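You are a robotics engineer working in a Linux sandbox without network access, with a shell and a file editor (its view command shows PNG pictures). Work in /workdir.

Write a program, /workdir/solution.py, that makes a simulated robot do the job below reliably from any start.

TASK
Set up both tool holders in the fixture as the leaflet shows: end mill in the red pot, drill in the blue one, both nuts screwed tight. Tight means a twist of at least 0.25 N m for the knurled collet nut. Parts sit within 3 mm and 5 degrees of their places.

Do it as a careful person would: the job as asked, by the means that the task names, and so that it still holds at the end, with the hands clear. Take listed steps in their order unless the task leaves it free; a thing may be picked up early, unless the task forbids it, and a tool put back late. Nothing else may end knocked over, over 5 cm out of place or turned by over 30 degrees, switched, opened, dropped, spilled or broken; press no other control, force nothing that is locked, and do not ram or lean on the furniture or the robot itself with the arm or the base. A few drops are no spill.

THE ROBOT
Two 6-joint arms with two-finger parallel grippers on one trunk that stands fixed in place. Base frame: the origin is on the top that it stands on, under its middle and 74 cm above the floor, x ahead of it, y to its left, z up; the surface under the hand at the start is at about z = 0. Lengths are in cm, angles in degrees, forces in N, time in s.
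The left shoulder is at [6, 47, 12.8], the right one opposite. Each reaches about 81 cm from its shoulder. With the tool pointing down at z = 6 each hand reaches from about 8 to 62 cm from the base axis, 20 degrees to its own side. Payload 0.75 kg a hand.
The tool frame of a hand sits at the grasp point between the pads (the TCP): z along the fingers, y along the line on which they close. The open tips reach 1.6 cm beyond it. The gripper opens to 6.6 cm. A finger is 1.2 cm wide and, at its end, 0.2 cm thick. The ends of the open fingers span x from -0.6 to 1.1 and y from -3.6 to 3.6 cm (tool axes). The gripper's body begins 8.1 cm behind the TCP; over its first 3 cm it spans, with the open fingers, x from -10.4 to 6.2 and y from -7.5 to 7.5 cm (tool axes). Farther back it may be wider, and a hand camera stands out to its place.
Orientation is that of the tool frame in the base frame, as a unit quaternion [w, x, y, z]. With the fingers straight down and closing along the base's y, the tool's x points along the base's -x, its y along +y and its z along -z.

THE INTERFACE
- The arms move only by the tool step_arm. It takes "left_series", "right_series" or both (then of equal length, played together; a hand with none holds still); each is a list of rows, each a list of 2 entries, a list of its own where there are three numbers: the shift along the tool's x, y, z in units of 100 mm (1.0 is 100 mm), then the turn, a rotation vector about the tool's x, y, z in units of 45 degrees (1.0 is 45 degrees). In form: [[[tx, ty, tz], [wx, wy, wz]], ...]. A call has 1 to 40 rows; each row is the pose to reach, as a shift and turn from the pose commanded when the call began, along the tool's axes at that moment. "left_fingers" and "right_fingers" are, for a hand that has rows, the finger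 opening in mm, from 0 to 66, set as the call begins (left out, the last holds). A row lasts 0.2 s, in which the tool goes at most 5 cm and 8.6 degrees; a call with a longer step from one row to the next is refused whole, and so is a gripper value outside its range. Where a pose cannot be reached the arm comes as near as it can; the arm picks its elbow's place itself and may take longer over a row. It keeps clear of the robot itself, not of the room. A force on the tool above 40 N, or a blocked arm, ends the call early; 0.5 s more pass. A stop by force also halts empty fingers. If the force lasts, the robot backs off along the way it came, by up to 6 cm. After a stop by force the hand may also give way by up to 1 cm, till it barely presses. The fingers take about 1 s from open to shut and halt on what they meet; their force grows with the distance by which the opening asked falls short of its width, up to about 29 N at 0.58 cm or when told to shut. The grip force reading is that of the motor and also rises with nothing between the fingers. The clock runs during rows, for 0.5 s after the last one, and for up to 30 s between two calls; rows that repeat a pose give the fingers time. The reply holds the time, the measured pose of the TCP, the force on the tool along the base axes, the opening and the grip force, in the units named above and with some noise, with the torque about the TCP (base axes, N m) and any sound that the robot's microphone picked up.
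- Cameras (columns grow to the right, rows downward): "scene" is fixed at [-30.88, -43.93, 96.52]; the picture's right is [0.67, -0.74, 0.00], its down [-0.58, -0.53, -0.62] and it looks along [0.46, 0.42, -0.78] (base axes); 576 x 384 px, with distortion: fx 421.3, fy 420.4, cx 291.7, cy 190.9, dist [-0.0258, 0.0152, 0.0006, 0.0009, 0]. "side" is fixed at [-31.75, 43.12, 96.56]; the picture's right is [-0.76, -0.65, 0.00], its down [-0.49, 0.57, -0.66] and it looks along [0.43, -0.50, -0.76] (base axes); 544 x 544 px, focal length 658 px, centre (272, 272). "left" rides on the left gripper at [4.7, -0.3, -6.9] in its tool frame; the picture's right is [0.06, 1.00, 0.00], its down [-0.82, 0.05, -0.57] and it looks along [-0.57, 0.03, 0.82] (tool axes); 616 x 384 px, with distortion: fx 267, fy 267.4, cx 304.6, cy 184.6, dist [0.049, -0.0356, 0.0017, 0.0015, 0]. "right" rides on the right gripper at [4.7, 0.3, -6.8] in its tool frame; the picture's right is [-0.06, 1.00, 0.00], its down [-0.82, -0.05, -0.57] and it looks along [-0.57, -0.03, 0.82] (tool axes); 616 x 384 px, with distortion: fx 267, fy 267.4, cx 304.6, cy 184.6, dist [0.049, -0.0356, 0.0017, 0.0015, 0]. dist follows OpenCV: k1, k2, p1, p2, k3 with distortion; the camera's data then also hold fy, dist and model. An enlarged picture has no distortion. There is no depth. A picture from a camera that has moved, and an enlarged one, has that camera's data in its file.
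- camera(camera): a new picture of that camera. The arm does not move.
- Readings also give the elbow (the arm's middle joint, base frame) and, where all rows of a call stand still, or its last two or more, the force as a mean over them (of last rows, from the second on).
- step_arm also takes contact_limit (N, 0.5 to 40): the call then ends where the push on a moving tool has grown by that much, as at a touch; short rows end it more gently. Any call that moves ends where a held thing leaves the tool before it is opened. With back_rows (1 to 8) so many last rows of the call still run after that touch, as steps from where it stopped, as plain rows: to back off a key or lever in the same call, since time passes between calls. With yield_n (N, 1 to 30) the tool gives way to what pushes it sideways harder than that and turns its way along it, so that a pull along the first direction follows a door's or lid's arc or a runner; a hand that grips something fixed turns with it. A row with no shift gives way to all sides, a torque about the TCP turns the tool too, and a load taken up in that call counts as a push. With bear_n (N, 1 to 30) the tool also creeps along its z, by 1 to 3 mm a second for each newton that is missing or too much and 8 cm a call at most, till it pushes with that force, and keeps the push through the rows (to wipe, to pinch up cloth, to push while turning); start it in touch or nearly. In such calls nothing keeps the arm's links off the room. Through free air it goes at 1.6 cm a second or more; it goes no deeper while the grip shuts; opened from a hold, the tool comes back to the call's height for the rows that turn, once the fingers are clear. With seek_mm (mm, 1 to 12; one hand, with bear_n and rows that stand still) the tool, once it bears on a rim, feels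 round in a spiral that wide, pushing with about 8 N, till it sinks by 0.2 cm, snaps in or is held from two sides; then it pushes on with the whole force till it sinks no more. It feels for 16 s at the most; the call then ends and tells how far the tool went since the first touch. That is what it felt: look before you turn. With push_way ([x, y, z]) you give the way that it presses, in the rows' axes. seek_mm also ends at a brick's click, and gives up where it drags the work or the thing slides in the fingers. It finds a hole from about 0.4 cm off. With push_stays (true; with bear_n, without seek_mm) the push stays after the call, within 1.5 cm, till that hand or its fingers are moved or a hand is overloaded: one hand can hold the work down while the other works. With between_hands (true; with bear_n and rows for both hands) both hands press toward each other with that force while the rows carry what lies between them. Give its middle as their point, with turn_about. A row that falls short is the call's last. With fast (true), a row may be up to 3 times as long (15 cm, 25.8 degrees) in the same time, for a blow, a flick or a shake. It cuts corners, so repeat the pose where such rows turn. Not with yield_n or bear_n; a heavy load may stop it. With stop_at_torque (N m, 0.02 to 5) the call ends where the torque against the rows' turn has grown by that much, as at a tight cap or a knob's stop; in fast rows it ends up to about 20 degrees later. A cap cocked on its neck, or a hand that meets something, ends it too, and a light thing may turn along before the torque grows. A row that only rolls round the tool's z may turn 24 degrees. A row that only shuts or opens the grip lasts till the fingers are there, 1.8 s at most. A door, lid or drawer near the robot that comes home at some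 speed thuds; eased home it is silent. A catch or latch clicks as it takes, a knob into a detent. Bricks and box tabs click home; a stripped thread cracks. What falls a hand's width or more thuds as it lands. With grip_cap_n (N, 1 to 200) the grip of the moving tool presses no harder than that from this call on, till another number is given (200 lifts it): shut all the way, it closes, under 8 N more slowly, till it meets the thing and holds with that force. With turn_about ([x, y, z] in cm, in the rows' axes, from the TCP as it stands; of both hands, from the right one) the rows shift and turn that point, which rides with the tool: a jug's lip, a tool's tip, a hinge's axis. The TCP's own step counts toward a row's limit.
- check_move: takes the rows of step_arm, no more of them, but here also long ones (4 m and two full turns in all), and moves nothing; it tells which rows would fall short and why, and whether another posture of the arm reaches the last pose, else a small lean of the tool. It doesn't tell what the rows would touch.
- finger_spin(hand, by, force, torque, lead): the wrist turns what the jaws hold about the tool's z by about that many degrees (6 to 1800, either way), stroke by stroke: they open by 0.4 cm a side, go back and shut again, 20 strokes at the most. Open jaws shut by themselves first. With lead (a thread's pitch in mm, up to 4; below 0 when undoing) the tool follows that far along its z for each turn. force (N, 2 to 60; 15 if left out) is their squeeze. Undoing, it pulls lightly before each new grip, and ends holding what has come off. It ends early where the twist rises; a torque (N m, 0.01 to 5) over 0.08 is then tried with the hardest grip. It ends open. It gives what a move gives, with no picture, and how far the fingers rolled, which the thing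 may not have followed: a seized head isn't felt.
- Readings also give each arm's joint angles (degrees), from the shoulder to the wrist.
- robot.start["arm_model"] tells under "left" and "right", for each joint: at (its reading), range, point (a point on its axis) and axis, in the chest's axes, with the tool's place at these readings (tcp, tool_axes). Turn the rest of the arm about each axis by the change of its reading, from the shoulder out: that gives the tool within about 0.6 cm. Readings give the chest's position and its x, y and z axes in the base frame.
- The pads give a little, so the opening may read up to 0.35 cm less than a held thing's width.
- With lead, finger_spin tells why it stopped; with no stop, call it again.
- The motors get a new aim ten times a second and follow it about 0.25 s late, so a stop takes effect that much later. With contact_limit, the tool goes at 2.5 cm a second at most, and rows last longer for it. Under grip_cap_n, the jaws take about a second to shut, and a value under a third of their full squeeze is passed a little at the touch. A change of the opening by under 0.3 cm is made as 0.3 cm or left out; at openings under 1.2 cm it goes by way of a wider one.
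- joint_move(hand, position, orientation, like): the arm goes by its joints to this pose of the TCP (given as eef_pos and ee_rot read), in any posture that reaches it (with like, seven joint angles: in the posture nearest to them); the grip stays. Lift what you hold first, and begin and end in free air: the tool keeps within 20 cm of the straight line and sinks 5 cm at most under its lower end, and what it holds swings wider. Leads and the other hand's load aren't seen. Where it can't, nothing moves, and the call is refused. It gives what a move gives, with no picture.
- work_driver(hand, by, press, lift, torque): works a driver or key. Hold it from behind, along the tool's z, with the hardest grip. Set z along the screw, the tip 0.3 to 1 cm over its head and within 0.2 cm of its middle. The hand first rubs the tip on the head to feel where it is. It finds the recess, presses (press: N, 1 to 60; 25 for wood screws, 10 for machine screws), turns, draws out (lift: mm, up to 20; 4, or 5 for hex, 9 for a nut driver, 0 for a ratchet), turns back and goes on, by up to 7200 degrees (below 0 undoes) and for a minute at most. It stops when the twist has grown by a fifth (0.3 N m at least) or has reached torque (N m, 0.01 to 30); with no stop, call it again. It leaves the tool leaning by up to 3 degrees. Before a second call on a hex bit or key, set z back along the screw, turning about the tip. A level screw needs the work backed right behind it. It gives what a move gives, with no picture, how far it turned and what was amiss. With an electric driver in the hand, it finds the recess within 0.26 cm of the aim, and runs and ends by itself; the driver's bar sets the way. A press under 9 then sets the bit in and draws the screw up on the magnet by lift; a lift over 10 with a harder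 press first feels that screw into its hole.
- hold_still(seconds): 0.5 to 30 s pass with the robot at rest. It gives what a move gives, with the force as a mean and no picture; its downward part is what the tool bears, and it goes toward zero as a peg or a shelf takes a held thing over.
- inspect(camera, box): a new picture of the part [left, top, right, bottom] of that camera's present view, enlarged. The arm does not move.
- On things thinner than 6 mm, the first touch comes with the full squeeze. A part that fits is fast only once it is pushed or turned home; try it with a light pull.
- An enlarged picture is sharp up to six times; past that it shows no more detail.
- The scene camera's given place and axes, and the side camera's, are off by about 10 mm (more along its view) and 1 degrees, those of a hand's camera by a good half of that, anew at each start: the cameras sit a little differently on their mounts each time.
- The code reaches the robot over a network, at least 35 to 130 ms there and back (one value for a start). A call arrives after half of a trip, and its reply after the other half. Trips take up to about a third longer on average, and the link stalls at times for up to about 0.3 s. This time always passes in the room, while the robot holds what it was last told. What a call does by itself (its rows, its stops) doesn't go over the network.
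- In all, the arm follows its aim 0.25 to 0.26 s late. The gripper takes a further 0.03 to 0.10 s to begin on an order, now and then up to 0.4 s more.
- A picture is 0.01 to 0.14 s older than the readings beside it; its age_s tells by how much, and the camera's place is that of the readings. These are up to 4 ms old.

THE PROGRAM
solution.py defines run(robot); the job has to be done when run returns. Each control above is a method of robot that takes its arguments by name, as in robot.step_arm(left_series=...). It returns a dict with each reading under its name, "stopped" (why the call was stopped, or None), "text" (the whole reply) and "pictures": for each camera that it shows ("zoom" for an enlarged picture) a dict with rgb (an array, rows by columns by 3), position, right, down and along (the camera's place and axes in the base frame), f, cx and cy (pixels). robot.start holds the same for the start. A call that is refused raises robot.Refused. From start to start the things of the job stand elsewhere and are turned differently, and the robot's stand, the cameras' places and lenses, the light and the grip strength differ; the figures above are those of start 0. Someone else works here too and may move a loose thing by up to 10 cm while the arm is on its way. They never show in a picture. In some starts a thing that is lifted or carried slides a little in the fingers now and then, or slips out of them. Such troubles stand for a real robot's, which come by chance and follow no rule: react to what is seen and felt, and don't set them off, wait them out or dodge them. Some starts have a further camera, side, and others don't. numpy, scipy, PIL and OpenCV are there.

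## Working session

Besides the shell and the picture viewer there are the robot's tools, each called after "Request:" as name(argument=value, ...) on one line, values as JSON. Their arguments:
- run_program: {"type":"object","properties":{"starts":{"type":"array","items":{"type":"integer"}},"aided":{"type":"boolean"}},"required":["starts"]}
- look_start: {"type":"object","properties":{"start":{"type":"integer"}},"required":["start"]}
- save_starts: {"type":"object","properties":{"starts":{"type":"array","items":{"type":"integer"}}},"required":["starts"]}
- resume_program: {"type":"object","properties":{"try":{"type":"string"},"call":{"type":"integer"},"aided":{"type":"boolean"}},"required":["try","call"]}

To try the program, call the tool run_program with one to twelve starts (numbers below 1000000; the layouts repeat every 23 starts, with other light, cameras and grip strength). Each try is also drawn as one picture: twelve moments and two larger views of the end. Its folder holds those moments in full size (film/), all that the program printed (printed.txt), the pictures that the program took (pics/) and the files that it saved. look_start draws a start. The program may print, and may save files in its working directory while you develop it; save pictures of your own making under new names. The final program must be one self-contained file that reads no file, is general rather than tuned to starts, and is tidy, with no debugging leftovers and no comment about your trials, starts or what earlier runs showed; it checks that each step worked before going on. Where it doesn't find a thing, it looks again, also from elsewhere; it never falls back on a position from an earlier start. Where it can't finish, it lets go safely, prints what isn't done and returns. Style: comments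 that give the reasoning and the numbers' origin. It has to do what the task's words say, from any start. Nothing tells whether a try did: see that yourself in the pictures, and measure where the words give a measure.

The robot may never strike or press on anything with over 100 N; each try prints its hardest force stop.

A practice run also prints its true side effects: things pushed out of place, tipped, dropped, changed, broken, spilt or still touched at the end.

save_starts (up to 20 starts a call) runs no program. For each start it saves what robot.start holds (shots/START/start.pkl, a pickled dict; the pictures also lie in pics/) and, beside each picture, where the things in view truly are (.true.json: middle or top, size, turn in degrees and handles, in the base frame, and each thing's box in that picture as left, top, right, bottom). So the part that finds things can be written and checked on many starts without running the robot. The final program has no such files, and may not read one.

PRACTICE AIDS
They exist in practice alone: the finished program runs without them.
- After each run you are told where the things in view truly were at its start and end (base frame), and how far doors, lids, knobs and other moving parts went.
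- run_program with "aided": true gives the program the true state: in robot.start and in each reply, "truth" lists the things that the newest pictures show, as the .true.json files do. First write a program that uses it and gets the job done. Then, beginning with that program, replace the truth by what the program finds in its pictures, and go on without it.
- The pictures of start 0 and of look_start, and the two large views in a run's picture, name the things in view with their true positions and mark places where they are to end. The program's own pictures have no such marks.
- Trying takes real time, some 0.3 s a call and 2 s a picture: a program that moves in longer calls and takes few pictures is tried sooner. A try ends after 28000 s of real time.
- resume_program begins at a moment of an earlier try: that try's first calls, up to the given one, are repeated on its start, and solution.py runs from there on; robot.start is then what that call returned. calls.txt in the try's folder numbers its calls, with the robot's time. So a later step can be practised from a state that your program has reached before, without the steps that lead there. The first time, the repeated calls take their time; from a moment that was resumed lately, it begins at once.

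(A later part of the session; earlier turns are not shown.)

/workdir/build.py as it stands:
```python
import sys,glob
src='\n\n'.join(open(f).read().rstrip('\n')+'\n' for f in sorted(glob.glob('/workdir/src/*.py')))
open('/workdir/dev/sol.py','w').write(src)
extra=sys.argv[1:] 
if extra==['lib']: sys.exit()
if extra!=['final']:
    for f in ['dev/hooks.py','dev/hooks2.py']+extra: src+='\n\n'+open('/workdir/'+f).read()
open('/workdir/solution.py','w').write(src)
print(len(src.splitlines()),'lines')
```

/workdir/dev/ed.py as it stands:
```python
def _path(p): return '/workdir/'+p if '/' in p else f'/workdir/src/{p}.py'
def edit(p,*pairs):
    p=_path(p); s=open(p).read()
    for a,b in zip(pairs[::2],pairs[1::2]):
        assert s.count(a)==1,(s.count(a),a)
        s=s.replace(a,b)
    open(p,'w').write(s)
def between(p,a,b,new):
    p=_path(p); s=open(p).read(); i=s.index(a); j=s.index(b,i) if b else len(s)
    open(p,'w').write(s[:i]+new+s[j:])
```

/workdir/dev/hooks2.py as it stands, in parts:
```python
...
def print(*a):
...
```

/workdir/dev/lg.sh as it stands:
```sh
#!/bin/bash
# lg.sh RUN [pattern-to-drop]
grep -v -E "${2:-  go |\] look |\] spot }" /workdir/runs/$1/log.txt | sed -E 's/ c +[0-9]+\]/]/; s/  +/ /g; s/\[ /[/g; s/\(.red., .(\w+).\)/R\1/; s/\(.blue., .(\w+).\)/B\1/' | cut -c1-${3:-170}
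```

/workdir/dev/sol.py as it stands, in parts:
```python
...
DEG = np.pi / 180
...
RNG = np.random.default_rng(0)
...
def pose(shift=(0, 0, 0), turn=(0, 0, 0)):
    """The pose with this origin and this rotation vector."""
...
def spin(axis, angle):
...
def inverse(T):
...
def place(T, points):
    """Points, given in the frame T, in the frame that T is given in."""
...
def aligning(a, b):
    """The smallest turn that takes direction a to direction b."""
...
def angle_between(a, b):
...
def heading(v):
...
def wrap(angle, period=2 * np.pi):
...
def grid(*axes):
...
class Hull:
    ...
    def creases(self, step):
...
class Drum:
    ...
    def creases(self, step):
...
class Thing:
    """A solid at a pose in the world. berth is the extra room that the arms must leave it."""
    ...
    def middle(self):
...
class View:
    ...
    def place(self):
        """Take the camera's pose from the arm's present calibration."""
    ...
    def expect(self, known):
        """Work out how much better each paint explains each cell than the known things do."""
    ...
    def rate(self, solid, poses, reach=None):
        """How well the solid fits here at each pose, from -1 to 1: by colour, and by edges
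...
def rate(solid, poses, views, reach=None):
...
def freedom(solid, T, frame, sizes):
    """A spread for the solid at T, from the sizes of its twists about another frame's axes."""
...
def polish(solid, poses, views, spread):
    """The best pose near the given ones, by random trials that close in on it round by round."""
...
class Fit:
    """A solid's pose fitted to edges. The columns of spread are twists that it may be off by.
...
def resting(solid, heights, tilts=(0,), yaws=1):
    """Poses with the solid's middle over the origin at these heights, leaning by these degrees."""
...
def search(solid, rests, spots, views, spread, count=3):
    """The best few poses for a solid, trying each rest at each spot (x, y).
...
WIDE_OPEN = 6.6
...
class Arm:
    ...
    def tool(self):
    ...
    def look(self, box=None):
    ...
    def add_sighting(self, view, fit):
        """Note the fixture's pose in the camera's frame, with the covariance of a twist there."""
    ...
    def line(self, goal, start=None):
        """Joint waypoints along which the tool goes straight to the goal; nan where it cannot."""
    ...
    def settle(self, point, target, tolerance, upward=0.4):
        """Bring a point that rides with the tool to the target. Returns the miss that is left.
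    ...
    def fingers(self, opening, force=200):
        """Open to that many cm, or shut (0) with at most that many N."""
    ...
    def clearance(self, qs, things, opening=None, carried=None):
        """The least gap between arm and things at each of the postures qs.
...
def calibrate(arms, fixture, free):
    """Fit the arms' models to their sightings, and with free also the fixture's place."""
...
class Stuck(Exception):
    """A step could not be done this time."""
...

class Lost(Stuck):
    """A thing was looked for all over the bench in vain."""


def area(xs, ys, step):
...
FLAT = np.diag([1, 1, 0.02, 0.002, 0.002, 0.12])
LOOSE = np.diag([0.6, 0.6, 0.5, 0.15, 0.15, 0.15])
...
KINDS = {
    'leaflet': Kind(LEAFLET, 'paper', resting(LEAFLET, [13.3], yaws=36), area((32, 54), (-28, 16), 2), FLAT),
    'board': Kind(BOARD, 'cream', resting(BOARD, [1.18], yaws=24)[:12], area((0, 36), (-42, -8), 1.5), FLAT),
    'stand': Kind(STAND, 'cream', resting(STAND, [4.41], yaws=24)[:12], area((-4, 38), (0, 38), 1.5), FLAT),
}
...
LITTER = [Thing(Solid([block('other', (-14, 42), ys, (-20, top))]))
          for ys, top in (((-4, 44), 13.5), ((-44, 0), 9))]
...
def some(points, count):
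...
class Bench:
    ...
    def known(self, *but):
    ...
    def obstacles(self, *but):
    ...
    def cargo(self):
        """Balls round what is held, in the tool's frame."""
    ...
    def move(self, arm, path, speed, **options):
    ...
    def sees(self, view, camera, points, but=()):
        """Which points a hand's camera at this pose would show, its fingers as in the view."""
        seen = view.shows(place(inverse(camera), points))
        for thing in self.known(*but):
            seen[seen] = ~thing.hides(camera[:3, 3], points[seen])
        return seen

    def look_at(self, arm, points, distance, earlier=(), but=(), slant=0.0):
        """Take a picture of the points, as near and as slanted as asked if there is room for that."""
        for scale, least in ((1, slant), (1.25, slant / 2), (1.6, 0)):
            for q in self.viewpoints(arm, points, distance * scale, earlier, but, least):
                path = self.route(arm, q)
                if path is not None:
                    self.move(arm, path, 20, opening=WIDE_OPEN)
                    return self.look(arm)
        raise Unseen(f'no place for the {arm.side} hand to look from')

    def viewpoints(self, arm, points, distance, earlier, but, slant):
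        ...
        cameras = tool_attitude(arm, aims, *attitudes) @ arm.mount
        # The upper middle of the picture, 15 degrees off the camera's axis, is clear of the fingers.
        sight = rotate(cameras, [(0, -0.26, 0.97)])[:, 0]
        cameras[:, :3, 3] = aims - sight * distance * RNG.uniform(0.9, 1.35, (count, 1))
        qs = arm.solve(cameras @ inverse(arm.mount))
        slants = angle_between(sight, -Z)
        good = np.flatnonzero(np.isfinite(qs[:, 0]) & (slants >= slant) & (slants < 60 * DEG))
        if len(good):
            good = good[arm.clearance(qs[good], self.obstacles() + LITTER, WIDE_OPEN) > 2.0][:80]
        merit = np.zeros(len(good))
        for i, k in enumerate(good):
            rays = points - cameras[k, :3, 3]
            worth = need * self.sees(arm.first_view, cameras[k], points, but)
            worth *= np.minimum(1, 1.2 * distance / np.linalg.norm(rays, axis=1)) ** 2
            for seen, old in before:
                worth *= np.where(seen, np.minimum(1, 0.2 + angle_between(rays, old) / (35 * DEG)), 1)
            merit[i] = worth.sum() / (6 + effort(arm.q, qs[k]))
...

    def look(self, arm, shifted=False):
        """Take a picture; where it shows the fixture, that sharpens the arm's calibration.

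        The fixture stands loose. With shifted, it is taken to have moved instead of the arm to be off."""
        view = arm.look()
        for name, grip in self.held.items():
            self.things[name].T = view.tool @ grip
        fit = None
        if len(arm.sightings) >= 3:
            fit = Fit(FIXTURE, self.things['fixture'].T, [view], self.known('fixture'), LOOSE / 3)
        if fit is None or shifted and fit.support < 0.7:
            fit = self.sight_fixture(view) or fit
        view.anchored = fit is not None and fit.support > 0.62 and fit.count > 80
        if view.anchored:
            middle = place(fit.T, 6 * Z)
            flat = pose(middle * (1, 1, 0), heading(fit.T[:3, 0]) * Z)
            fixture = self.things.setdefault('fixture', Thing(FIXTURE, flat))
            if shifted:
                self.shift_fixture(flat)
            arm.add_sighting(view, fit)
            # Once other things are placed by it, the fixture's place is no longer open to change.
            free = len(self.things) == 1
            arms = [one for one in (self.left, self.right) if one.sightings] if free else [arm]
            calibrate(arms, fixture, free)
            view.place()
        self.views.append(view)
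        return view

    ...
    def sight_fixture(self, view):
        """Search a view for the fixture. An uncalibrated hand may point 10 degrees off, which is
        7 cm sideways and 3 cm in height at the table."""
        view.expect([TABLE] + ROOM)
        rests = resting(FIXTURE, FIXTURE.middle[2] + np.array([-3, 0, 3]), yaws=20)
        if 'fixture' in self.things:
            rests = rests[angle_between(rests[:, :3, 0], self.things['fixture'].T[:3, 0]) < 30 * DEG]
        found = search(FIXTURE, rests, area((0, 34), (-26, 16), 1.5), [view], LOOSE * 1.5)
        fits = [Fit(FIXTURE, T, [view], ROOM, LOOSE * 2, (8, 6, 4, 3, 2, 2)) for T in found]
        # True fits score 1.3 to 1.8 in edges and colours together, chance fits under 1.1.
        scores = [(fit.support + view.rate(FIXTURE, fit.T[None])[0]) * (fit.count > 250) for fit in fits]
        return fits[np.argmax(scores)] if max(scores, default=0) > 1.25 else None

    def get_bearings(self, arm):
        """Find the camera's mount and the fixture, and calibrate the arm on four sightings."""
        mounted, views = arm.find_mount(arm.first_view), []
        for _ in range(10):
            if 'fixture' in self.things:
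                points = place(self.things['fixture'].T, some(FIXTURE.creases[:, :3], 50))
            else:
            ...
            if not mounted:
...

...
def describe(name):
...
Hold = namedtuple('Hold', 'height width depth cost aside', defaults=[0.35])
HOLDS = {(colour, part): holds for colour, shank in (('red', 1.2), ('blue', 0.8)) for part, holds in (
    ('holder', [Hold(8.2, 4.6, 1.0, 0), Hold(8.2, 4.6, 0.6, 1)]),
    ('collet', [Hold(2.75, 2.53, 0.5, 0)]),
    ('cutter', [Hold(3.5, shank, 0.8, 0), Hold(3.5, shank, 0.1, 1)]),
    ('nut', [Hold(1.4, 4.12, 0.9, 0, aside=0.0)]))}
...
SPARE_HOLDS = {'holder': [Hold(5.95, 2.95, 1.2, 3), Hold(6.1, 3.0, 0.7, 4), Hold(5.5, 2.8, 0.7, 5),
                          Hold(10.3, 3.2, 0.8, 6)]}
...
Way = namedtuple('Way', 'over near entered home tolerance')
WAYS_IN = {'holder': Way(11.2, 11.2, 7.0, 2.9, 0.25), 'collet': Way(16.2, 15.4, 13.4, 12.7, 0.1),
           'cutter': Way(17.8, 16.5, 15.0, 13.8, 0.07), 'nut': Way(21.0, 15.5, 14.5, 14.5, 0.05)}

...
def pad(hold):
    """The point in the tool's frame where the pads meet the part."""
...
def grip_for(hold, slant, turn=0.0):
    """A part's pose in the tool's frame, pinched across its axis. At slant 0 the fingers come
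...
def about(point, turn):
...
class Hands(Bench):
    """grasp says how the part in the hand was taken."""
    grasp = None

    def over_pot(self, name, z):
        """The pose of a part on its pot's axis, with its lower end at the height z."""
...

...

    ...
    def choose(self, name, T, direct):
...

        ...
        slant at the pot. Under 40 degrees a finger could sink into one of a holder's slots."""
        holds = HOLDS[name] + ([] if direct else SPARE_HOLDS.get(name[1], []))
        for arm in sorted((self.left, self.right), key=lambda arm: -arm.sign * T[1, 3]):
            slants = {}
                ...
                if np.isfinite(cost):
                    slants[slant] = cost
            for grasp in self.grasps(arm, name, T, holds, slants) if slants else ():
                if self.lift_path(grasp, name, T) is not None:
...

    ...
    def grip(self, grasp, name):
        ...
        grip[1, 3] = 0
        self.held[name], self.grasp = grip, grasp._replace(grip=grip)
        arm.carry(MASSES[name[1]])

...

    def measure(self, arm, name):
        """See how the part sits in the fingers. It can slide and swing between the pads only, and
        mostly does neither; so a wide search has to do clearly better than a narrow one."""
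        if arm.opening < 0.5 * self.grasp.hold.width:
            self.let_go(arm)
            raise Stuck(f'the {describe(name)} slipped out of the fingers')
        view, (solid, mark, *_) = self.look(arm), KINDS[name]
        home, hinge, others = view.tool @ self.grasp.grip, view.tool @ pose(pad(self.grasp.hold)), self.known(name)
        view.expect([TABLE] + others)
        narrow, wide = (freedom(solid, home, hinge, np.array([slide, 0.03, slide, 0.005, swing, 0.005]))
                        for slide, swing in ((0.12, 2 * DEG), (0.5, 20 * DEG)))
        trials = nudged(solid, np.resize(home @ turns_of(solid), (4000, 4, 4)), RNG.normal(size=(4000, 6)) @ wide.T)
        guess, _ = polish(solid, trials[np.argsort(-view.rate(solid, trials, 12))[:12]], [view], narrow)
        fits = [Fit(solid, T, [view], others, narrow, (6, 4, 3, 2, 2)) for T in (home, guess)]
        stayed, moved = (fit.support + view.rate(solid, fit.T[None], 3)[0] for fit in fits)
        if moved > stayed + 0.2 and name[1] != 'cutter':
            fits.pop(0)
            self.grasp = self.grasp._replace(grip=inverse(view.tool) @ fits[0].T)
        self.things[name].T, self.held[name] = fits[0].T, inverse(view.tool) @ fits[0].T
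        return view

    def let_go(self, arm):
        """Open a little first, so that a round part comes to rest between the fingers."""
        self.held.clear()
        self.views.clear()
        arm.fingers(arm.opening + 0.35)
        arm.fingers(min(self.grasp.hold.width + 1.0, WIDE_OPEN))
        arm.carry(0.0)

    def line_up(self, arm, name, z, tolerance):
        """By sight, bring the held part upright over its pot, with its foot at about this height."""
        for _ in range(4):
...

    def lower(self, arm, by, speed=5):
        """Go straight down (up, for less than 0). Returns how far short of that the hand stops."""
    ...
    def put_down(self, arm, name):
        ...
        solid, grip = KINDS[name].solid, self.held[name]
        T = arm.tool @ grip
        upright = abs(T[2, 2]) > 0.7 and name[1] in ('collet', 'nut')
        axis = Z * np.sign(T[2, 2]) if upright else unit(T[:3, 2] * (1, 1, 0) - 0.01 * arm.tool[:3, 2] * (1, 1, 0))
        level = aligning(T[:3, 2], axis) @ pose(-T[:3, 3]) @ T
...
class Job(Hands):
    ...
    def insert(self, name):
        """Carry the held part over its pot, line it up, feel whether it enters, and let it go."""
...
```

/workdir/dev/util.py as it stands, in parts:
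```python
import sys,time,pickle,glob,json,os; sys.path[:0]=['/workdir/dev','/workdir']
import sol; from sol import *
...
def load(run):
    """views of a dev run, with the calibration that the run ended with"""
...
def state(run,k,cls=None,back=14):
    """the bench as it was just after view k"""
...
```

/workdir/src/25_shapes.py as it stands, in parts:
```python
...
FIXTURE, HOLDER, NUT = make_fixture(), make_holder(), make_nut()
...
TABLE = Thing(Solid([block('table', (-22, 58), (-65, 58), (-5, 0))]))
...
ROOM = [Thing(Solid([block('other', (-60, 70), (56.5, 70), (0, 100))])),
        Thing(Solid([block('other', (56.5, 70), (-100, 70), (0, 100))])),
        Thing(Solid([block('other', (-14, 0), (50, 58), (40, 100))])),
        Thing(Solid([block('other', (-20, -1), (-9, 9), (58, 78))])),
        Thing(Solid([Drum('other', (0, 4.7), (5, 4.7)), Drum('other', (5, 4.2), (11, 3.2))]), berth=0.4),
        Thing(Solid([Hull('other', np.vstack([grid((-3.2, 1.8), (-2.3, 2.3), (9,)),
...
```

```bash
cd /workdir; cat dev/x_all.py; grep -h "inspect " runs/01[5-9]*/log.txt runs/02[0-2]*/log.txt | sed -E 's/.*inspect //; s/fix \[.*//' | cut -c1-170 | awk '{print}' | sort | head -70
```

```text
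def attempt(b, f, n):
    for k in range(3):
        try: return f(n)
        except Stuck as e:
            log('STUCK',e)
            a=b.active
            if b.held and a.opening>0.5*b.grasp.hold.width: raise
            b.held.clear(); b.views.clear(); a.load=0.0
            a.fingers(min(b.grasp.hold.width+1.5,6.6))
            if a.tool[2,3]<10: b.withdraw(a)
            b.find(n)
@wrap_run
def run(robot):
    b=Job(robot)
    b.get_bearings(b.use(b.right)); b.get_bearings(b.use(b.left))
    for n in ('leaflet','stand',('red','holder'),('blue','holder')): b.find(n)
    cols=sorted(POT_X,key=lambda c:-np.linalg.norm(b.seat((c,'holder'))[:3,3]-b.left.shoulder[:3,3]))
    first,second=[(c,'holder') for c in cols]
    if b.choose(first,b.things[first].T,True) is None: b.things[first],b.things[second]=b.things[second],b.things[first]
    for n in (first,second): attempt(b,b.load_holder,n)
    b.use(b.right); b.find('board'); checkpoint(b,'turn')
    for n in (first,second):
        for k in range(3):
            fit=b.inspect(b.right,n,(1.6,3.2)); log(truth_of('holder'))
            if fit.T[2,3]<2.35: break
            b.turn_holder(n)
    for part in ('collet','cutter','nut'):
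        for c in cols: b.find((c,part))
    for part,rng in (('collet',(11.8,14)),('cutter',(9.5,17)),('nut',(12.5,16.5))):
        checkpoint(b,part)
        for c in cols:
            attempt(b,getattr(b,'load_'+part),(c,part)); b.inspect(b.right,(c,part),rng); log(truth_of({'collet':c+' collet','cutter':'ill','nut':'nut'}[part]))
    checkpoint(b,'spin')
('blue', 'collet') [ 0.06  0.07 12.71] tilt 1.4 yaw -3.7 0.61 303
('blue', 'collet') [ 0.17 -0.04 12.17] tilt 0.6 yaw 2.2 0.44 195
('blue', 'holder') True [-0.01  0.02  1.8 ] tilt 0.4 yaw -1 (0.76, 442, 0.18) ag 0.07 TRUE foot 1.9 off 0.2 tilt 0 yaw -1 
('blue', 'holder') True [-0.02 -0.08  2.66] tilt 0.3 yaw 88 (0.66, 479, 0.07) ag 0.06 TRUE foot 2.8 off 0.3 tilt 0 yaw 88 
('blue', 'holder') True [-0.02 -0.11  2.68] tilt 0.1 yaw 18 (0.68, 485, 0.16) ag 0.09 TRUE foot 2.8 off 0.3 tilt 0 yaw 19 
('blue', 'holder') True [-0.03  0.08  1.86] tilt 0.8 yaw 1 (0.71, 446, 0.27) ag 0.04 TRUE foot 1.9 off 0.3 tilt 0 yaw 0 
('blue', 'holder') True [-0.05  0.01  1.79] tilt 0.3 yaw 0 (0.72, 447, 0.14) ag 0.05 TRUE foot 1.9 off 0.3 tilt 0 yaw 0 
('blue', 'holder') True [-0.05 -0.01  1.78] tilt 0.3 yaw -0 (0.73, 445, 0.06) ag 0.08 TRUE foot 1.9 off 0.2 tilt 0 yaw -1 
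('blue', 'holder') True [-0.1   0.02  1.77] tilt 0.4 yaw -0 (0.72, 445, 0.07) ag 0.05 TRUE foot 1.9 off 0.2 tilt 0 yaw 0 
('blue', 'holder') True [-0.11  0.08  2.7 ] tilt 0.5 yaw -48 (0.68, 465, 0.12) ag 0.11 TRUE foot 2.8 off 0.2 tilt 0 yaw -48 
('blue', 'holder') True [-0.29 -0.06  2.71] tilt 1.2 yaw -36 (0.66, 461, 0.16) ag 0.08 TRUE foot 2.8 off 0.4 tilt 0 yaw -37 
('blue', 'holder') True [0.01 0.15 2.72] tilt 0.7 yaw -25 (0.68, 469, 0.1) ag 0.10 TRUE foot 2.8 off 0.1 tilt 0 yaw -25 
('blue', 'holder') [ 0.02 -0.12  2.79] tilt 0.3 yaw -70.4 0.79 536
('blue', 'holder') [ 0.13 -0.03  2.79] tilt 0.4 yaw -62.4 0.72 528
('blue', 'holder') [-0.01 -0.01  1.89] tilt 0.0 yaw -0.7 0.86 503
('blue', 'holder') [-0.04  0.13  2.76] tilt 0.2 yaw -71.9 0.80 527
('blue', 'holder') [-0.1   0.11  2.76] tilt 1.1 yaw -0.6 0.71 524
('blue', 'holder') [0.02 0.13 2.75] tilt 0.3 yaw -56.3 0.76 517
('blue', 'holder') [0.03 0.17 2.73] tilt 0.1 yaw -1.7 0.63 540
('blue', 'holder') [0.17 0.26 2.67] tilt 4.3 yaw -3.4 0.78 524
('blue', 'nut') True [ 0.03 -0.05 14.53] tilt 0.6 yaw 1 (0.72, 369, 0.06) ag 0.51 TRUE foot 14.5 off 0.3 tilt 0 yaw 20 
('blue', 'nut') True [ 0.66  0.67 14.36] tilt 0.5 yaw -4 (0.36, 345, 0.26) ag 0.77 TRUE foot 14.6 off 0.9 tilt 4 yaw -4 
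('red', 'collet') [-0.   -0.1  12.62] tilt 1.6 yaw 0.9 0.55 321
('red', 'collet') [-0.16  0.02 11.99] tilt 1.9 yaw -1.0 0.00 0
('red', 'cutter') True [-0.01 -0.21 11.64] tilt 0.9 yaw 5 (0.72, 100, 0.08) ag 0.43 TRUE foot 11.3 off 0.3 tilt 0 yaw -82 
('red', 'holder') True [ 0.07 -0.13  2.68] tilt 0.4 yaw -21 (0.71, 463, 0.09) ag 0.14 TRUE foot 2.8 off 0.3 tilt 0 yaw -21 
('red', 'holder') True [-0.06  0.    1.82] tilt 0.6 yaw -1 (0.73, 441, 0.24) ag 0.05 TRUE foot 1.9 off 0.2 tilt 0 yaw -1 
('red', 'holder') True [-0.06  0.03  1.79] tilt 0.5 yaw -1 (0.78, 456, 0.14) ag 0.09 TRUE foot 1.9 off 0.2 tilt 0 yaw 0 
('red', 'holder') True [-0.06 -0.01  1.75] tilt 0.5 yaw -1 (0.79, 456, 0.04) ag 0.13 TRUE foot 1.9 off 0.2 tilt 0 yaw -1 
('red', 'holder') True [-0.11 -0.08  2.65] tilt 0.4 yaw -51 (0.74, 464, 0.08) ag 0.05 TRUE foot 2.8 off 0.3 tilt 0 yaw -51 
('red', 'holder') True [0.07 0.18 2.67] tilt 0.1 yaw 24 (0.72, 466, 0.07) ag 0.12 TRUE foot 2.8 off 0.0 tilt 0 yaw 24 
('red', 'holder') True [0.13 0.12 2.65] tilt 0.4 yaw 26 (0.67, 459, 0.35) ag 0.10 TRUE foot 2.8 off 0.2 tilt 0 yaw 26 
('red', 'holder') [ 0.21 -0.2   2.72] tilt 3.7 yaw 89.6 0.71 526
('red', 'holder') [-0.01  0.02  1.81] tilt 0.2 yaw -42.1 0.78 494
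('red', 'holder') [-0.01 -0.02  1.9 ] tilt 0.3 yaw 0.6 0.79 484
('red', 'holder') [-0.05 -0.07  2.75] tilt 0.1 yaw -51.5 0.79 517
('red', 'holder') [-0.07  0.17  2.74] tilt 0.1 yaw -45.6 0.75 513
('red', 'holder') [-0.47 -0.2   2.78] tilt 0.8 yaw -32.5 0.75 527
('red', 'holder') [-0.56 -0.47  2.64] tilt 3.6 yaw 13.1 0.64 512
('red', 'holder') [-0.65 -0.46  2.7 ] tilt 3.3 yaw -47.8 0.69 505
```

```bash
cd /workdir; dev/lg.sh 015_start11 "  go |\] look |\] spot |nudge" 200 | head -70; dev/lg.sh 015_start16 "  go |nudge" 200 | tail -30;  dev/lg.sh 015_start3 "  go |nudge" 200 | tail -12
```

```text
[18 37.5] choose Rholder True left (8.2, 4.6, 1.0) open 6.6 foot [5.62 0. 6.88] slant 40.0 side 0.0
[18 37.5] choose Rholder True left (8.2, 4.6, 1.0) open 6.6 foot [5.62 0. 6.88] slant 40.0 side 0.0
[20 54.8] confirm True [19.65 17.05 1.46] tilt 0.6 (0.56, 253, 0.04)
[22 59.1] settle True miss [0.07 -0.05 0.24]
[23 60.8] fingers (0,) -> 4.55 25.7 z 10.14
[25 63.4] measure foot [5.53 0.16 6.86] slant 40.3 side -1.1 | [19.58 17.05 9.94] tilt 1.0 (0.68, 228, 0.03) w 4.55
[27 69.4] measure foot [5.6 0.16 6.83] slant 40.6 side -1.2 | [22.21 -3.38 10.2 ] tilt 1.6 (0.68, 222, 0.07) w 4.55
[29 71.8] measure foot [5.59 0.17 6.83] slant 40.5 side -1.2 | [22.28 -3.72 10.83] tilt 0.5 (0.7, 229, 0.08) w 4.55
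[30 73.7] settle True miss [-0.08 0.06 -0.07]
[31 76.5] lower 4.00 short -0.30 tcp [22.08 -3.68 15.8 ] F [-1.0, -1.9, -0.6]
[32 78.7] lower 3.87 short -0.27 tcp [22.09 -3.51 11.66] F [-1.2, -1.4, 0.8]
[33 80.0] fingers (4.8999999999999995,) -> 4.86 0.0 z 11.67
[34 80.9] fingers (5.6,) -> 5.56 0.2 z 11.67
[35 83.1] choose Bholder True None
[35 83.1] choose Bholder False left (5.95, 2.95, 1.2) open 5.0 foot [-5.6 0. 0.4] slant -90.0 side 0.0
[37 87.4] confirm True [13.45 2.31 2.07] tilt 89.9 (0.82, 258, 0.06)
[40 92.6] !! step_arm None ["left hand out of reach, approached as far as the arm can: row 2 (row 2: the arm would meet the robot's body; short by 0.5 cm and 0.0 degrees)"]
[40 92.6] settle False miss [-0.02 0.02 -0.61]
[40 92.6] STUCK the fingers did not get down to the holder for the blue pot
[41 93.6] fingers (6.1,) -> 6.06 0.0 z 3.09
[46 105.1] choose Bholder True None
[46 105.1] choose Bholder False left (5.95, 2.95, 1.2) open 5.0 foot [-5.6 0. 0.4] slant -90.0 side 0.0
[48 113.6] confirm True [13.44 2.32 2.11] tilt 89.7 (0.63, 258, 0.14)
[51 119.0] settle True miss [0.1 0.07 -0.11]
[52 120.2] fingers (0,) -> 2.89 25.8 z 2.61
[53 123.0] !! step_arm stopped in row 9 (left hand): the held thing left the tool; the commanded pose is now the measured one []
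[53 123.0] STUCK the left arm was stopped (stopped in row 9 (left hand): the held thing left the tool; the commanded pose is now the measured one)
[54 124.4] fingers (4.45,) -> 4.45 0.1 z 8.87
[107 318.5] Traceback (most recent call last):
 File "solution.py", line 1979, in attempt
 try: return f(n)
 ~^^^
 File "solution.py", line 1796, in load_holder
 arm, rest = self.bring(name, 0.15), APPROACH['holder'][1]
 ~~~~~~~~~~^^^^^^^^^^^^
 File "solution.py", line 1786, in bring
 arm = self.fetch(name)
 File "solution.py", line 1747, in fetch
 self.take(grasp, name)
 ~~~~~~~~~^^^^^^^^^^^^^
 File "solution.py", line 1631, in take
 self.move(arm, self.lift_path(grasp, name, before) if path is None else path, 8, free=False)
 ~~~~~~~~~^^^^^^^^^^^^^^^^^^^^^^^^^^^^^^^^^^^^^^^^^^^^^^^^^^^^^^^^^^^^^^^^^^^^^^^^^^^^^^^^^^^
 File "solution.py", line 1245, in move
 raise Stuck(f'the {arm.side} arm was stopped ({arm.reply["stopped"] or "out of reach"})')
<run_path>.Stuck: the left arm was stopped (stopped in row 9 (left hand): the held thing left the tool; the commanded pose is now the measured one)

During handling of the above exception, another exception occurred:

Traceback (most recent call last):
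 File "solution.py", line 1915, in run
 try: f(_Spy(robot))
 ~^^^^^^^^^^^^^
 File "solution.py", line 1996, in run
 for n in (first,second): attempt(b,b.load_holder,n)
 ~~~~~~~^^^^^^^^^^^^^^^^^^^
 File "solution.py", line 1987, in attempt
 b.find(n)
 ~~~~~~^^^
 File "solution.py", line 1434, in find
 raise Stuck(f'the {describe(name)} is not to be seen')
<run_path>.Stuck: the holder for the blue pot is not to be seen

[42 107.8] settle True miss [0.04 0.1 -0.25]
[43 109.4] fingers (0,) -> 4.55 22.0 z 2.87
[45 111.4] look 18 left tcp [32.75 17.64 5.79] q [-55. 13. 109. 20. 58. -101.] anch False (0.0, 0, 0.0)
[45 111.4] measure foot [-7.22 -0.04 3.54] slant -69.6 side 0.3 | [39.89 21.22 4.89] tilt 89.3 (0.69, 271, 0.25) w 4.55
[47 117.4] look 19 left tcp [13.12 -7.82 18.59] q [-61. 28. 81. -77. 73. -79.] anch True (0.72, 233, 0.13)
[47 117.4] measure foot [-7.21 -0.06 3.55] slant -69.4 side 0.4 | [12.57 -8.24 10.59] tilt 0.8 (0.64, 269, 0.14) w 4.55
[49 119.8] look 20 left tcp [13.3 -8.03 19.05] q [-61. 28. 81. -77. 73. -79.] anch True (0.75, 233, 0.03)
[49 119.8] measure foot [-7.2 -0.04 3.56] slant -69.5 side 0.3 | [12.76 -8.51 11.05] tilt 0.6 (0.67, 269, 0.08) w 4.55
[51 123.2] settle False miss [0.26 -0.3 0.32]
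[51 123.2] STUCK the holder for the blue pot cannot be lined up
[51 123.2] Traceback (most recent call last):
 File "solution.py", line 1915, in run
 try: f(_Spy(robot))
 ~^^^^^^^^^^^^^
 File "solution.py", line 1996, in run
 for n in (first,second): attempt(b,b.load_holder,n)
 ~~~~~~~^^^^^^^^^^^^^^^^^^^
 File "solution.py", line 1979, in attempt
 try: return f(n)
 ~^^^
 File "solution.py", line 1796, in load_holder
 arm, rest = self.bring(name, 0.15), APPROACH['holder'][1]
 ~~~~~~~~~~^^^^^^^^^^^^
 File "solution.py", line 1791, in bring
 self.line_up(arm, name, self.over_pot(name, APPROACH[name[1]][0])[:3, 3], tolerance)
 ~~~~~~~~~~~~^^^^^^^^^^^^^^^^^^^^^^^^^^^^^^^^^^^^^^^^^^^^^^^^^^^^^^^^^^^^^^^^^^^^^^^^
 File "solution.py", line 1677, in line_up
 raise Stuck(f'the {describe(name)} cannot be lined up')
<run_path>.Stuck: the holder for the blue pot cannot be lined up

 try: return f(n)
 ~^^^
 File "solution.py", line 1796, in load_holder
 arm, rest = self.bring(name, 0.15), APPROACH['holder'][1]
 ~~~~~~~~~~^^^^^^^^^^^^
 File "solution.py", line 1791, in bring
 self.line_up(arm, name, self.over_pot(name, APPROACH[name[1]][0])[:3, 3], tolerance)
 ~~~~~~~~~~~~^^^^^^^^^^^^^^^^^^^^^^^^^^^^^^^^^^^^^^^^^^^^^^^^^^^^^^^^^^^^^^^^^^^^^^^^
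 File "solution.py", line 1677, in line_up
 raise Stuck(f'the {describe(name)} cannot be lined up')
<run_path>.Stuck: the holder for the blue pot cannot be lined up
```

```bash
cd /workdir/dev; cp -r ../src /tmp/src_2230; cat > /tmp/e1.py <<'E'
import sys; sys.path.insert(0,'/workdir/dev')
from ed import *
between('50_bench','    def look(self, arm, shifted=False):','    def get_bearings(self, arm):','''    def look(self, arm):
        """Take a picture; where it shows the fixture, that sharpens the arm's calibration."""
        view = arm.look()
        for name, grip in self.held.items():
            self.things[name].T = view.tool @ grip
        fit = self.sight_fixture(view)
        view.anchored = fit is not None
        if view.anchored:
            flat = pose(place(fit.T, 6 * Z) * (1, 1, 0), heading(fit.T[:3, 0]) * Z)
            fixture = self.things.setdefault('fixture', Thing(FIXTURE, flat))
            # The fixture stands loose. An arm is true to 2 mm after eight sightings; so if the
            # plate's ends are seen farther off than that, it is the fixture that has moved.
            off = np.linalg.norm(place(flat - fixture.T, np.outer((-10, 10), X)), axis=1).max()
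            if len(arm.sightings) >= 4 and off > max(0.35, 2.35 - len(arm.sightings) / 4):
                self.shift_fixture(flat)
            arm.add_sighting(view, fit)
            # Once other things are placed by it, the fixture's place is no longer open to change.
            free = len(self.things) == 1
            arms = [one for one in (self.left, self.right) if one.sightings] if free else [arm]
            calibrate(arms, fixture, free)
            view.place()
        self.views.append(view)
        return view

    def with_fixture_at(self, T):
        """The things as they would be if the fixture had gone to T with all that is in its pots."""
        things, before = dict(self.things), self.things['fixture'].T
        for name, thing in self.things.items():
            if (np.abs(place(inverse(before), thing.middle)[:2]) < (7.6, 3.1)).all() and name not in self.held:
                things[name] = Thing(thing.solid, T @ inverse(before) @ thing.T)
        return things

    def shift_fixture(self, T):
        """Move the fixture to T, and rewrite the sightings as if it had always been there."""
        change = inverse(self.things['fixture'].T) @ T
        for arm in (self.left, self.right):
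            arm.sightings = [(q, load, seen @ change, spread) for q, load, seen, spread in arm.sightings]
        for name, thing in self.with_fixture_at(T).items():
            self.things[name].T = thing.T

    def sight_fixture(self, view):
        """The fixture's fit in a view, or None. It is sought where it was, near there, and all over."""
        def fit_at(T, *how):
            things = self.with_fixture_at(T) if self.things else {}
            return Fit(FIXTURE, T, [view], [thing for name, thing in things.items() if name != 'fixture'] + ROOM, *how)

        last, calibrated = self.things.get('fixture'), len(view.arm.sightings) >= 3
        if calibrated:
            fit = fit_at(last.T, LOOSE / 3)
            if fit.count < 80 or fit.support > 0.62:
                return fit if fit.count >= 80 else None
            view.expect([TABLE] + self.known('fixture'))
            fit = fit_at(polish(FIXTURE, last.T[None], [view], FLAT / 2)[0], LOOSE / 3)
            if fit.count >= 80 and fit.support > 0.68:
                return fit
        # An uncalibrated hand may point 10 degrees off: 7 cm sideways and 3 cm in height at the table.
        view.expect([TABLE] + ROOM + [self.things[name] for name in self.held])
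        rests = resting(FIXTURE, FIXTURE.middle[2] + np.array([0] if calibrated else [-3, 0, 3]), yaws=20)
        if last is not None:
            rests = rests[angle_between(rests[:, :3, 0], last.T[:3, 0]) < 45 * DEG]
        found = search(FIXTURE, rests, area((0, 34), (-26, 16), 1.5), [view], LOOSE * 1.5)
        fits = [fit_at(T, LOOSE * 2, (8, 6, 4, 3, 2, 2)) for T in found]
        # True fits score 1.3 to 1.8 in edges and colours together, chance fits under 1.1.
        scores = [(fit.support + view.rate(FIXTURE, fit.T[None])[0]) * (fit.count > 250 and fit.support > 0.62)
                  for fit in fits]
        return fits[np.argmax(scores)] if max(scores, default=0) > 1.25 else None

    def look_at_fixture(self, arm, earlier):
        if 'fixture' in self.things:
            points = place(self.things['fixture'].T, some(FIXTURE.creases[:, :3], 50))
        else:
            points = np.insert(area((6, 28), (-16, 6), 4), 2, 4, axis=1)
        return self.look_at(arm, points, 32, earlier, ['fixture'], 15 * DEG)

''')
edit('50_bench','''            if 'fixture' in self.things:
                points = place(self.things['fixture'].T, some(FIXTURE.creases[:, :3], 50))
            else:
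                points = np.insert(area((6, 28), (-16, 6), 4), 2, 4, axis=1)
            views.append(self.look_at(arm, points, 32, views, ['fixture'], 15 * DEG))
''','''            views.append(self.look_at_fixture(arm, views))
''',
"self.move(arm, path, 20, opening=WIDE_OPEN)\n                    return","self.move(arm, path, 20, opening=None if self.held else WIDE_OPEN)\n                    return",
"good = good[arm.clearance(qs[good], self.obstacles() + LITTER, WIDE_OPEN) > 2.0][:80]","good = good[arm.clearance(qs[good], self.obstacles() + LITTER, WIDE_OPEN, self.cargo()) > 2.0][:80]",
"        for thing in self.known(*but):\n            seen[seen]","        for thing in self.known(*but, *self.held):\n            seen[seen]",
)
E
python3 /tmp/e1.py; cd ..; python3 build.py lib; cd dev; cat > t33.py <<'E'
from util import *
import time
run=sys.argv[1]; ks=eval(sys.argv[2])
b,R=load(run)
for k in ks:
    h,R=state(run,k,back=1); v=h.views[-1]; r=R['views'][k]
    v.arm.sightings=v.arm.sightings[:10]
    # held part: any thing within 9 cm of the tool with closed fingers
    if r['load']>0:
        n=min((n for n in h.things if not isinstance(n,str)),key=lambda n:np.linalg.norm(h.things[n].middle-v.tool[:3,3])); h.held={n:inverse(v.tool)@h.things[n].T}
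    t=time.time(); f=h.sight_fixture(v)
    tr=[(x['centre'][:2],x['yaw']) for x in r['truth'] or () if 'fixture' in x['name']]
    F=h.things['fixture'].T
    print(k,r['side'][0],list(h.held),r['anchored'],None if f is None else (round(f.support,2),f.count,(place(f.T,6*Z)-place(F,6*Z)),round(wrap(heading(f.T[:3,0])-heading(F[:3,0]))/DEG,1)),tr,f'{time.time()-t:.1f}s')
E
python3 t33.py 023_start13 'range(52,58)'; python3 t33.py 015_start1 'range(36,90,2)'
```

```text
52 r [] True (np.float64(0.88), 144, array([-0.01,  0.01, -0.02]), np.float64(-0.1)) [([13.0, -4.1], -90.0)] 0.1s
53 r [] True (np.float64(0.8), 196, array([ 0.01,  0.  , -0.1 ]), np.float64(-0.3)) [([13.0, -4.1], -90.0)] 0.2s
54 r [] False None [([15.7, 0.1], -70.0)] 0.8s
55 r [] False None [([15.7, 0.1], -70.0)] 0.7s
56 r [] False (np.float64(0.96), 293, array([2.75, 4.18, 0.03]), np.float64(19.7)) [([15.7, 0.1], -70.0)] 0.8s
57 r [] False None [([15.7, 0.1], -70.0)] 0.7s
36 r [] True (np.float64(0.86), 352, array([-0.  , -0.  ,  0.01]), np.float64(-0.0)) [([13.0, -4.0], -90.0)] 0.1s
38 r [] True (np.float64(0.86), 362, array([-0.02, -0.01,  0.05]), np.float64(0.0)) [([13.0, -4.0], -90.0)] 0.2s
40 r [] True (np.float64(0.83), 254, array([-0.  ,  0.01, -0.05]), np.float64(-0.1)) [([13.0, -4.0], -90.0)] 0.2s
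42 r [] True (np.float64(0.84), 323, array([ 0.01,  0.  , -0.01]), np.float64(0.0)) [([13.0, -4.0], -90.0)] 0.1s
44 r [] False (np.float64(0.84), 263, array([-0.3 ,  0.58,  0.15]), np.float64(-1.0)) [([12.6, -3.4], -91.0)] 1.1s
46 r [] False (np.float64(0.71), 230, array([-0.37,  0.57,  0.18]), np.float64(-0.8)) [([12.6, -3.4], -91.0)] 0.3s
48 r [] False (np.float64(0.89), 161, array([-0.35,  0.58,  0.09]), np.float64(-0.7)) [([12.6, -3.4], -91.0)] 0.4s
50 r [] True (np.float64(0.9), 325, array([-0.25,  0.53,  0.08]), np.float64(-0.9)) [([12.6, -3.4], -91.0)] 0.0s
52 r [] False (np.float64(0.73), 213, array([-0.3 ,  0.57,  0.14]), np.float64(-0.9)) [([12.6, -3.4], -91.0)] 0.2s
54 r [] False (np.float64(0.69), 234, array([ 0.04, -0.76,  0.17]), np.float64(-4.7)) [([13.1, -4.7], -95.0)] 0.5s
56 r [] True (np.float64(0.84), 330, array([ 0.06, -0.57,  0.04]), np.float64(-4.7)) [([13.1, -4.7], -95.0)] 0.2s
58 r [('blue', 'collet')] True (np.float64(0.88), 146, array([ 0.09, -0.4 ,  0.1 ]), np.float64(-4.7)) [([13.1, -4.7], -95.0)] 0.2s
60 r [] True (np.float64(0.89), 255, array([ 0.18, -0.43,  0.12]), np.float64(-4.8)) [([13.1, -4.7], -95.0)] 0.2s
62 r [] True (np.float64(0.82), 370, array([ 0.04, -0.41,  0.09]), np.float64(-4.5)) [([13.1, -4.7], -95.0)] 0.2s
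64 r [('blue', 'collet')] False None [([13.1, -4.7], -95.0)] 0.2s
66 r [] True (np.float64(0.68), 132, array([ 0.25, -0.36,  0.02]), np.float64(-3.9)) [([13.1, -4.7], -95.0)] 0.2s
68 r [] False None [([13.1, -4.7], -95.0)] 0.2s
70 r [('blue', 'collet')] False None [([13.1, -4.7], -95.0)] 0.2s
72 r [] False (np.float64(0.85), 97, array([ 0.06, -0.67,  0.1 ]), np.float64(-4.0)) [([13.1, -4.7], -95.0)] 0.6s
74 r [] True (np.float64(0.83), 375, array([ 0.19, -0.3 ,  0.07]), np.float64(-4.5)) [([13.1, -4.7], -95.0)] 0.1s
76 r [] True (np.float64(0.92), 149, array([ 0.11, -0.54,  0.13]), np.float64(-4.5)) [([13.1, -4.7], -95.0)] 0.2s
78 r [('blue', 'collet')] False None [([13.1, -4.7], -95.0)] 0.1s
80 r [] True (np.float64(0.93), 329, array([ 0.19, -0.59,  0.05]), np.float64(-4.7)) [([13.1, -4.7], -95.0)] 0.2s
82 r [] False None [([13.1, -4.7], -95.0)] 0.1s
84 r [('blue', 'collet')] False None [([13.1, -4.7], -95.0)] 0.1s
86 r [] True (np.float64(0.82), 352, array([ 0.22, -0.59,  0.09]), np.float64(-4.6)) [([13.1, -4.7], -95.0)] 0.2s
88 r [] True (np.float64(0.8), 358, array([ 0.12, -0.32,  0.13]), np.float64(-4.1)) [([13.1, -4.7], -95.0)] 0.1s
```

```bash
cd /workdir/dev; cat > /tmp/e2.py <<'E'
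import sys; sys.path.insert(0,'/workdir/dev')
from ed import *
between('60_hands','    def measure(self, arm, name):','    def let_go(self, arm):','''    def measure(self, arm, name):
        """See how the part sits in the fingers. It can only slide and swing between the pads, and
        mostly does neither; so the farther a pose is from the last one, the better it has to fit."""
        if arm.opening < 0.5 * self.grasp.hold.width:
            self.let_go(arm)
            raise Stuck(f'the {describe(name)} slipped out of the fingers')
        view, solid, others = self.look(arm), KINDS[name].solid, self.known(name)
        view.expect([TABLE] + others)
        grip, hinge = self.grasp.grip, pad(self.grasp.hold)
        across, along, swing = grid(np.linspace(-0.4, 0.4, 5), np.linspace(-1, 1, 21), np.arange(-90, 91, 3) * DEG).T
        slides = pose(np.outer(along, Z) + np.outer(across, np.cross(grip[1, :3], Z)))
        poses = view.tool @ about(hinge, spin(Y, swing)) @ grip @ slides
        doubt = across ** 2 + 0.05 * np.abs(along) + 0.2 * np.abs(swing)
        scores, guesses = 2 * view.rate(solid, poses, 6) - doubt, [(view.tool @ grip, -0.1)]
        for _ in range(4):
            k = scores.argmax()
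            guesses.append((poses[k], doubt[k]))
            scores[(np.abs(swing - swing[k]) < 4 * DEG) & (np.abs(along - along[k]) < 0.15)] = -np.inf
        play = np.array([0.1, 0.03, 0.1, 0.005, 1.5 * DEG, 0.005])
        fits = [Fit(solid, T, [view], others, freedom(solid, T, view.tool @ pose(hinge), play), (4, 3, 2, 2))
                for T, _ in guesses]
        # Three edge points in ten find some edge by chance.
        usual = np.mean([fit.count for fit in fits]) + 1
        best = np.argmax([fit.count * (fit.support - 0.3) / usual + view.rate(solid, fit.T[None], 3)[0] - doubt
                          for fit, (_, doubt) in zip(fits, guesses)])
        self.things[name].T, self.held[name] = fits[best].T, inverse(view.tool) @ fits[best].T
        if best > 0:
            self.grasp = self.grasp._replace(grip=self.held[name])
        return view

''')
between('60_hands','    def line_up(self, arm, name, z, tolerance):','    def lower(self, arm, by','''    def line_up(self, arm, name, z, tolerance, aside=(0, 0, 0)):
        """By sight, bring the held part upright over its pot, its foot no lower than z."""
        for _ in range(4):
            if not self.measure(arm, name).anchored:
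                raise Unanchored('the fixture is not to be seen where it was')
            T = self.things[name].T
            foot = self.over_pot(name, max(z, T[2, 3]))[:3, 3] + aside
            if np.linalg.norm(T[:3, 3] - foot) < 0.5 and angle_between(T[:3, 2], Z) < 1.5 * DEG:
                break
            path = arm.line(pose(foot) @ aligning(T[:3, 2], Z) @ pose(-T[:3, 3]) @ arm.tool)
            if np.isfinite(path).all():
                self.move(arm, path, 5, free=False)
        if arm.settle(self.held[name][:3, 3], foot, tolerance, 0.05) > 2 * tolerance + 0.05:
            raise Stuck(f'the {describe(name)} cannot be lined up')

''')
edit('50_bench','''class Lost(Stuck):''','''class Unanchored(Stuck):
    """A picture that should show the fixture does not."""


class Lost(Stuck):''')
edit('60_hands',
"""'cutter': Way(17.8, 16.5, 15.0, 13.8, 0.07)""","""'cutter': Way(17.8, 16.5, 14.7, 13.8, 0.07)""",
'''    """grasp says how the part in the hand was taken."""
    grasp = None
''','''    """grasp says how the part in the hand was taken. failures counts what has gone wrong with the
    present part, and misses how often since it was taken."""
    grasp, failures, misses = None, 0, 0
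''',
'''        holds = HOLDS[name] + ([] if direct else SPARE_HOLDS.get(name[1], []))
''','''        # After a failure, chance has a say, so that the same grasp is not tried over and over.
        holds = [hold._replace(cost=hold.cost + self.failures * RNG.random())
                 for hold in HOLDS[name] + ([] if direct else SPARE_HOLDS.get(name[1], []))]
''',
"                    slants[slant] = cost\n","                    slants[slant] = cost + self.failures * RNG.random()\n",
"        self.held[name], self.grasp = grip, grasp._replace(grip=grip)\n","        self.held[name], self.grasp, self.misses = grip, grasp._replace(grip=grip), 0\n",
'''        T = arm.tool @ grip
        upright = abs(T[2, 2]) > 0.7 and name[1] in ('collet', 'nut')
''','''        # A hand cannot lie flat on the table; a part that is in line with it is made to swing.
        if name[1] in ('holder', 'cutter') and abs(grip[2, 2]) > np.cos(35 * DEG):
            grip = about(pad(self.grasp.hold), spin(Y, -60 * DEG * np.sign(grip[0, 2] * -grip[2, 2] or 1))) @ grip
        T = arm.tool @ grip
        upright = abs(T[2, 2]) > 0.7 and name[1] in ('collet', 'nut')
''')
E
python3 /tmp/e2.py; python3 - <<'E'
import sys; sys.path.insert(0,'/workdir/dev')
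import os; os.system('cd /workdir; python3 build.py lib')
from util import *
h=Hold(3.5,.8,.8,0)
for s in (-20,0,20):
    g=grip_for(h,s*DEG); g2=about(pad(h), spin(Y, -60 * DEG * np.sign(g[0, 2] * -g[2, 2] or 1))) @ g
    print(s,g[:3,2],np.arctan2(-g2[0,2],-g2[2,2])/DEG)
E
```

```text
-20 [ 0.34  0.   -0.94] -79.99999999999999
0 [-0.  0. -1.] 59.99999999999999
20 [-0.34  0.   -0.94] 80.0
```

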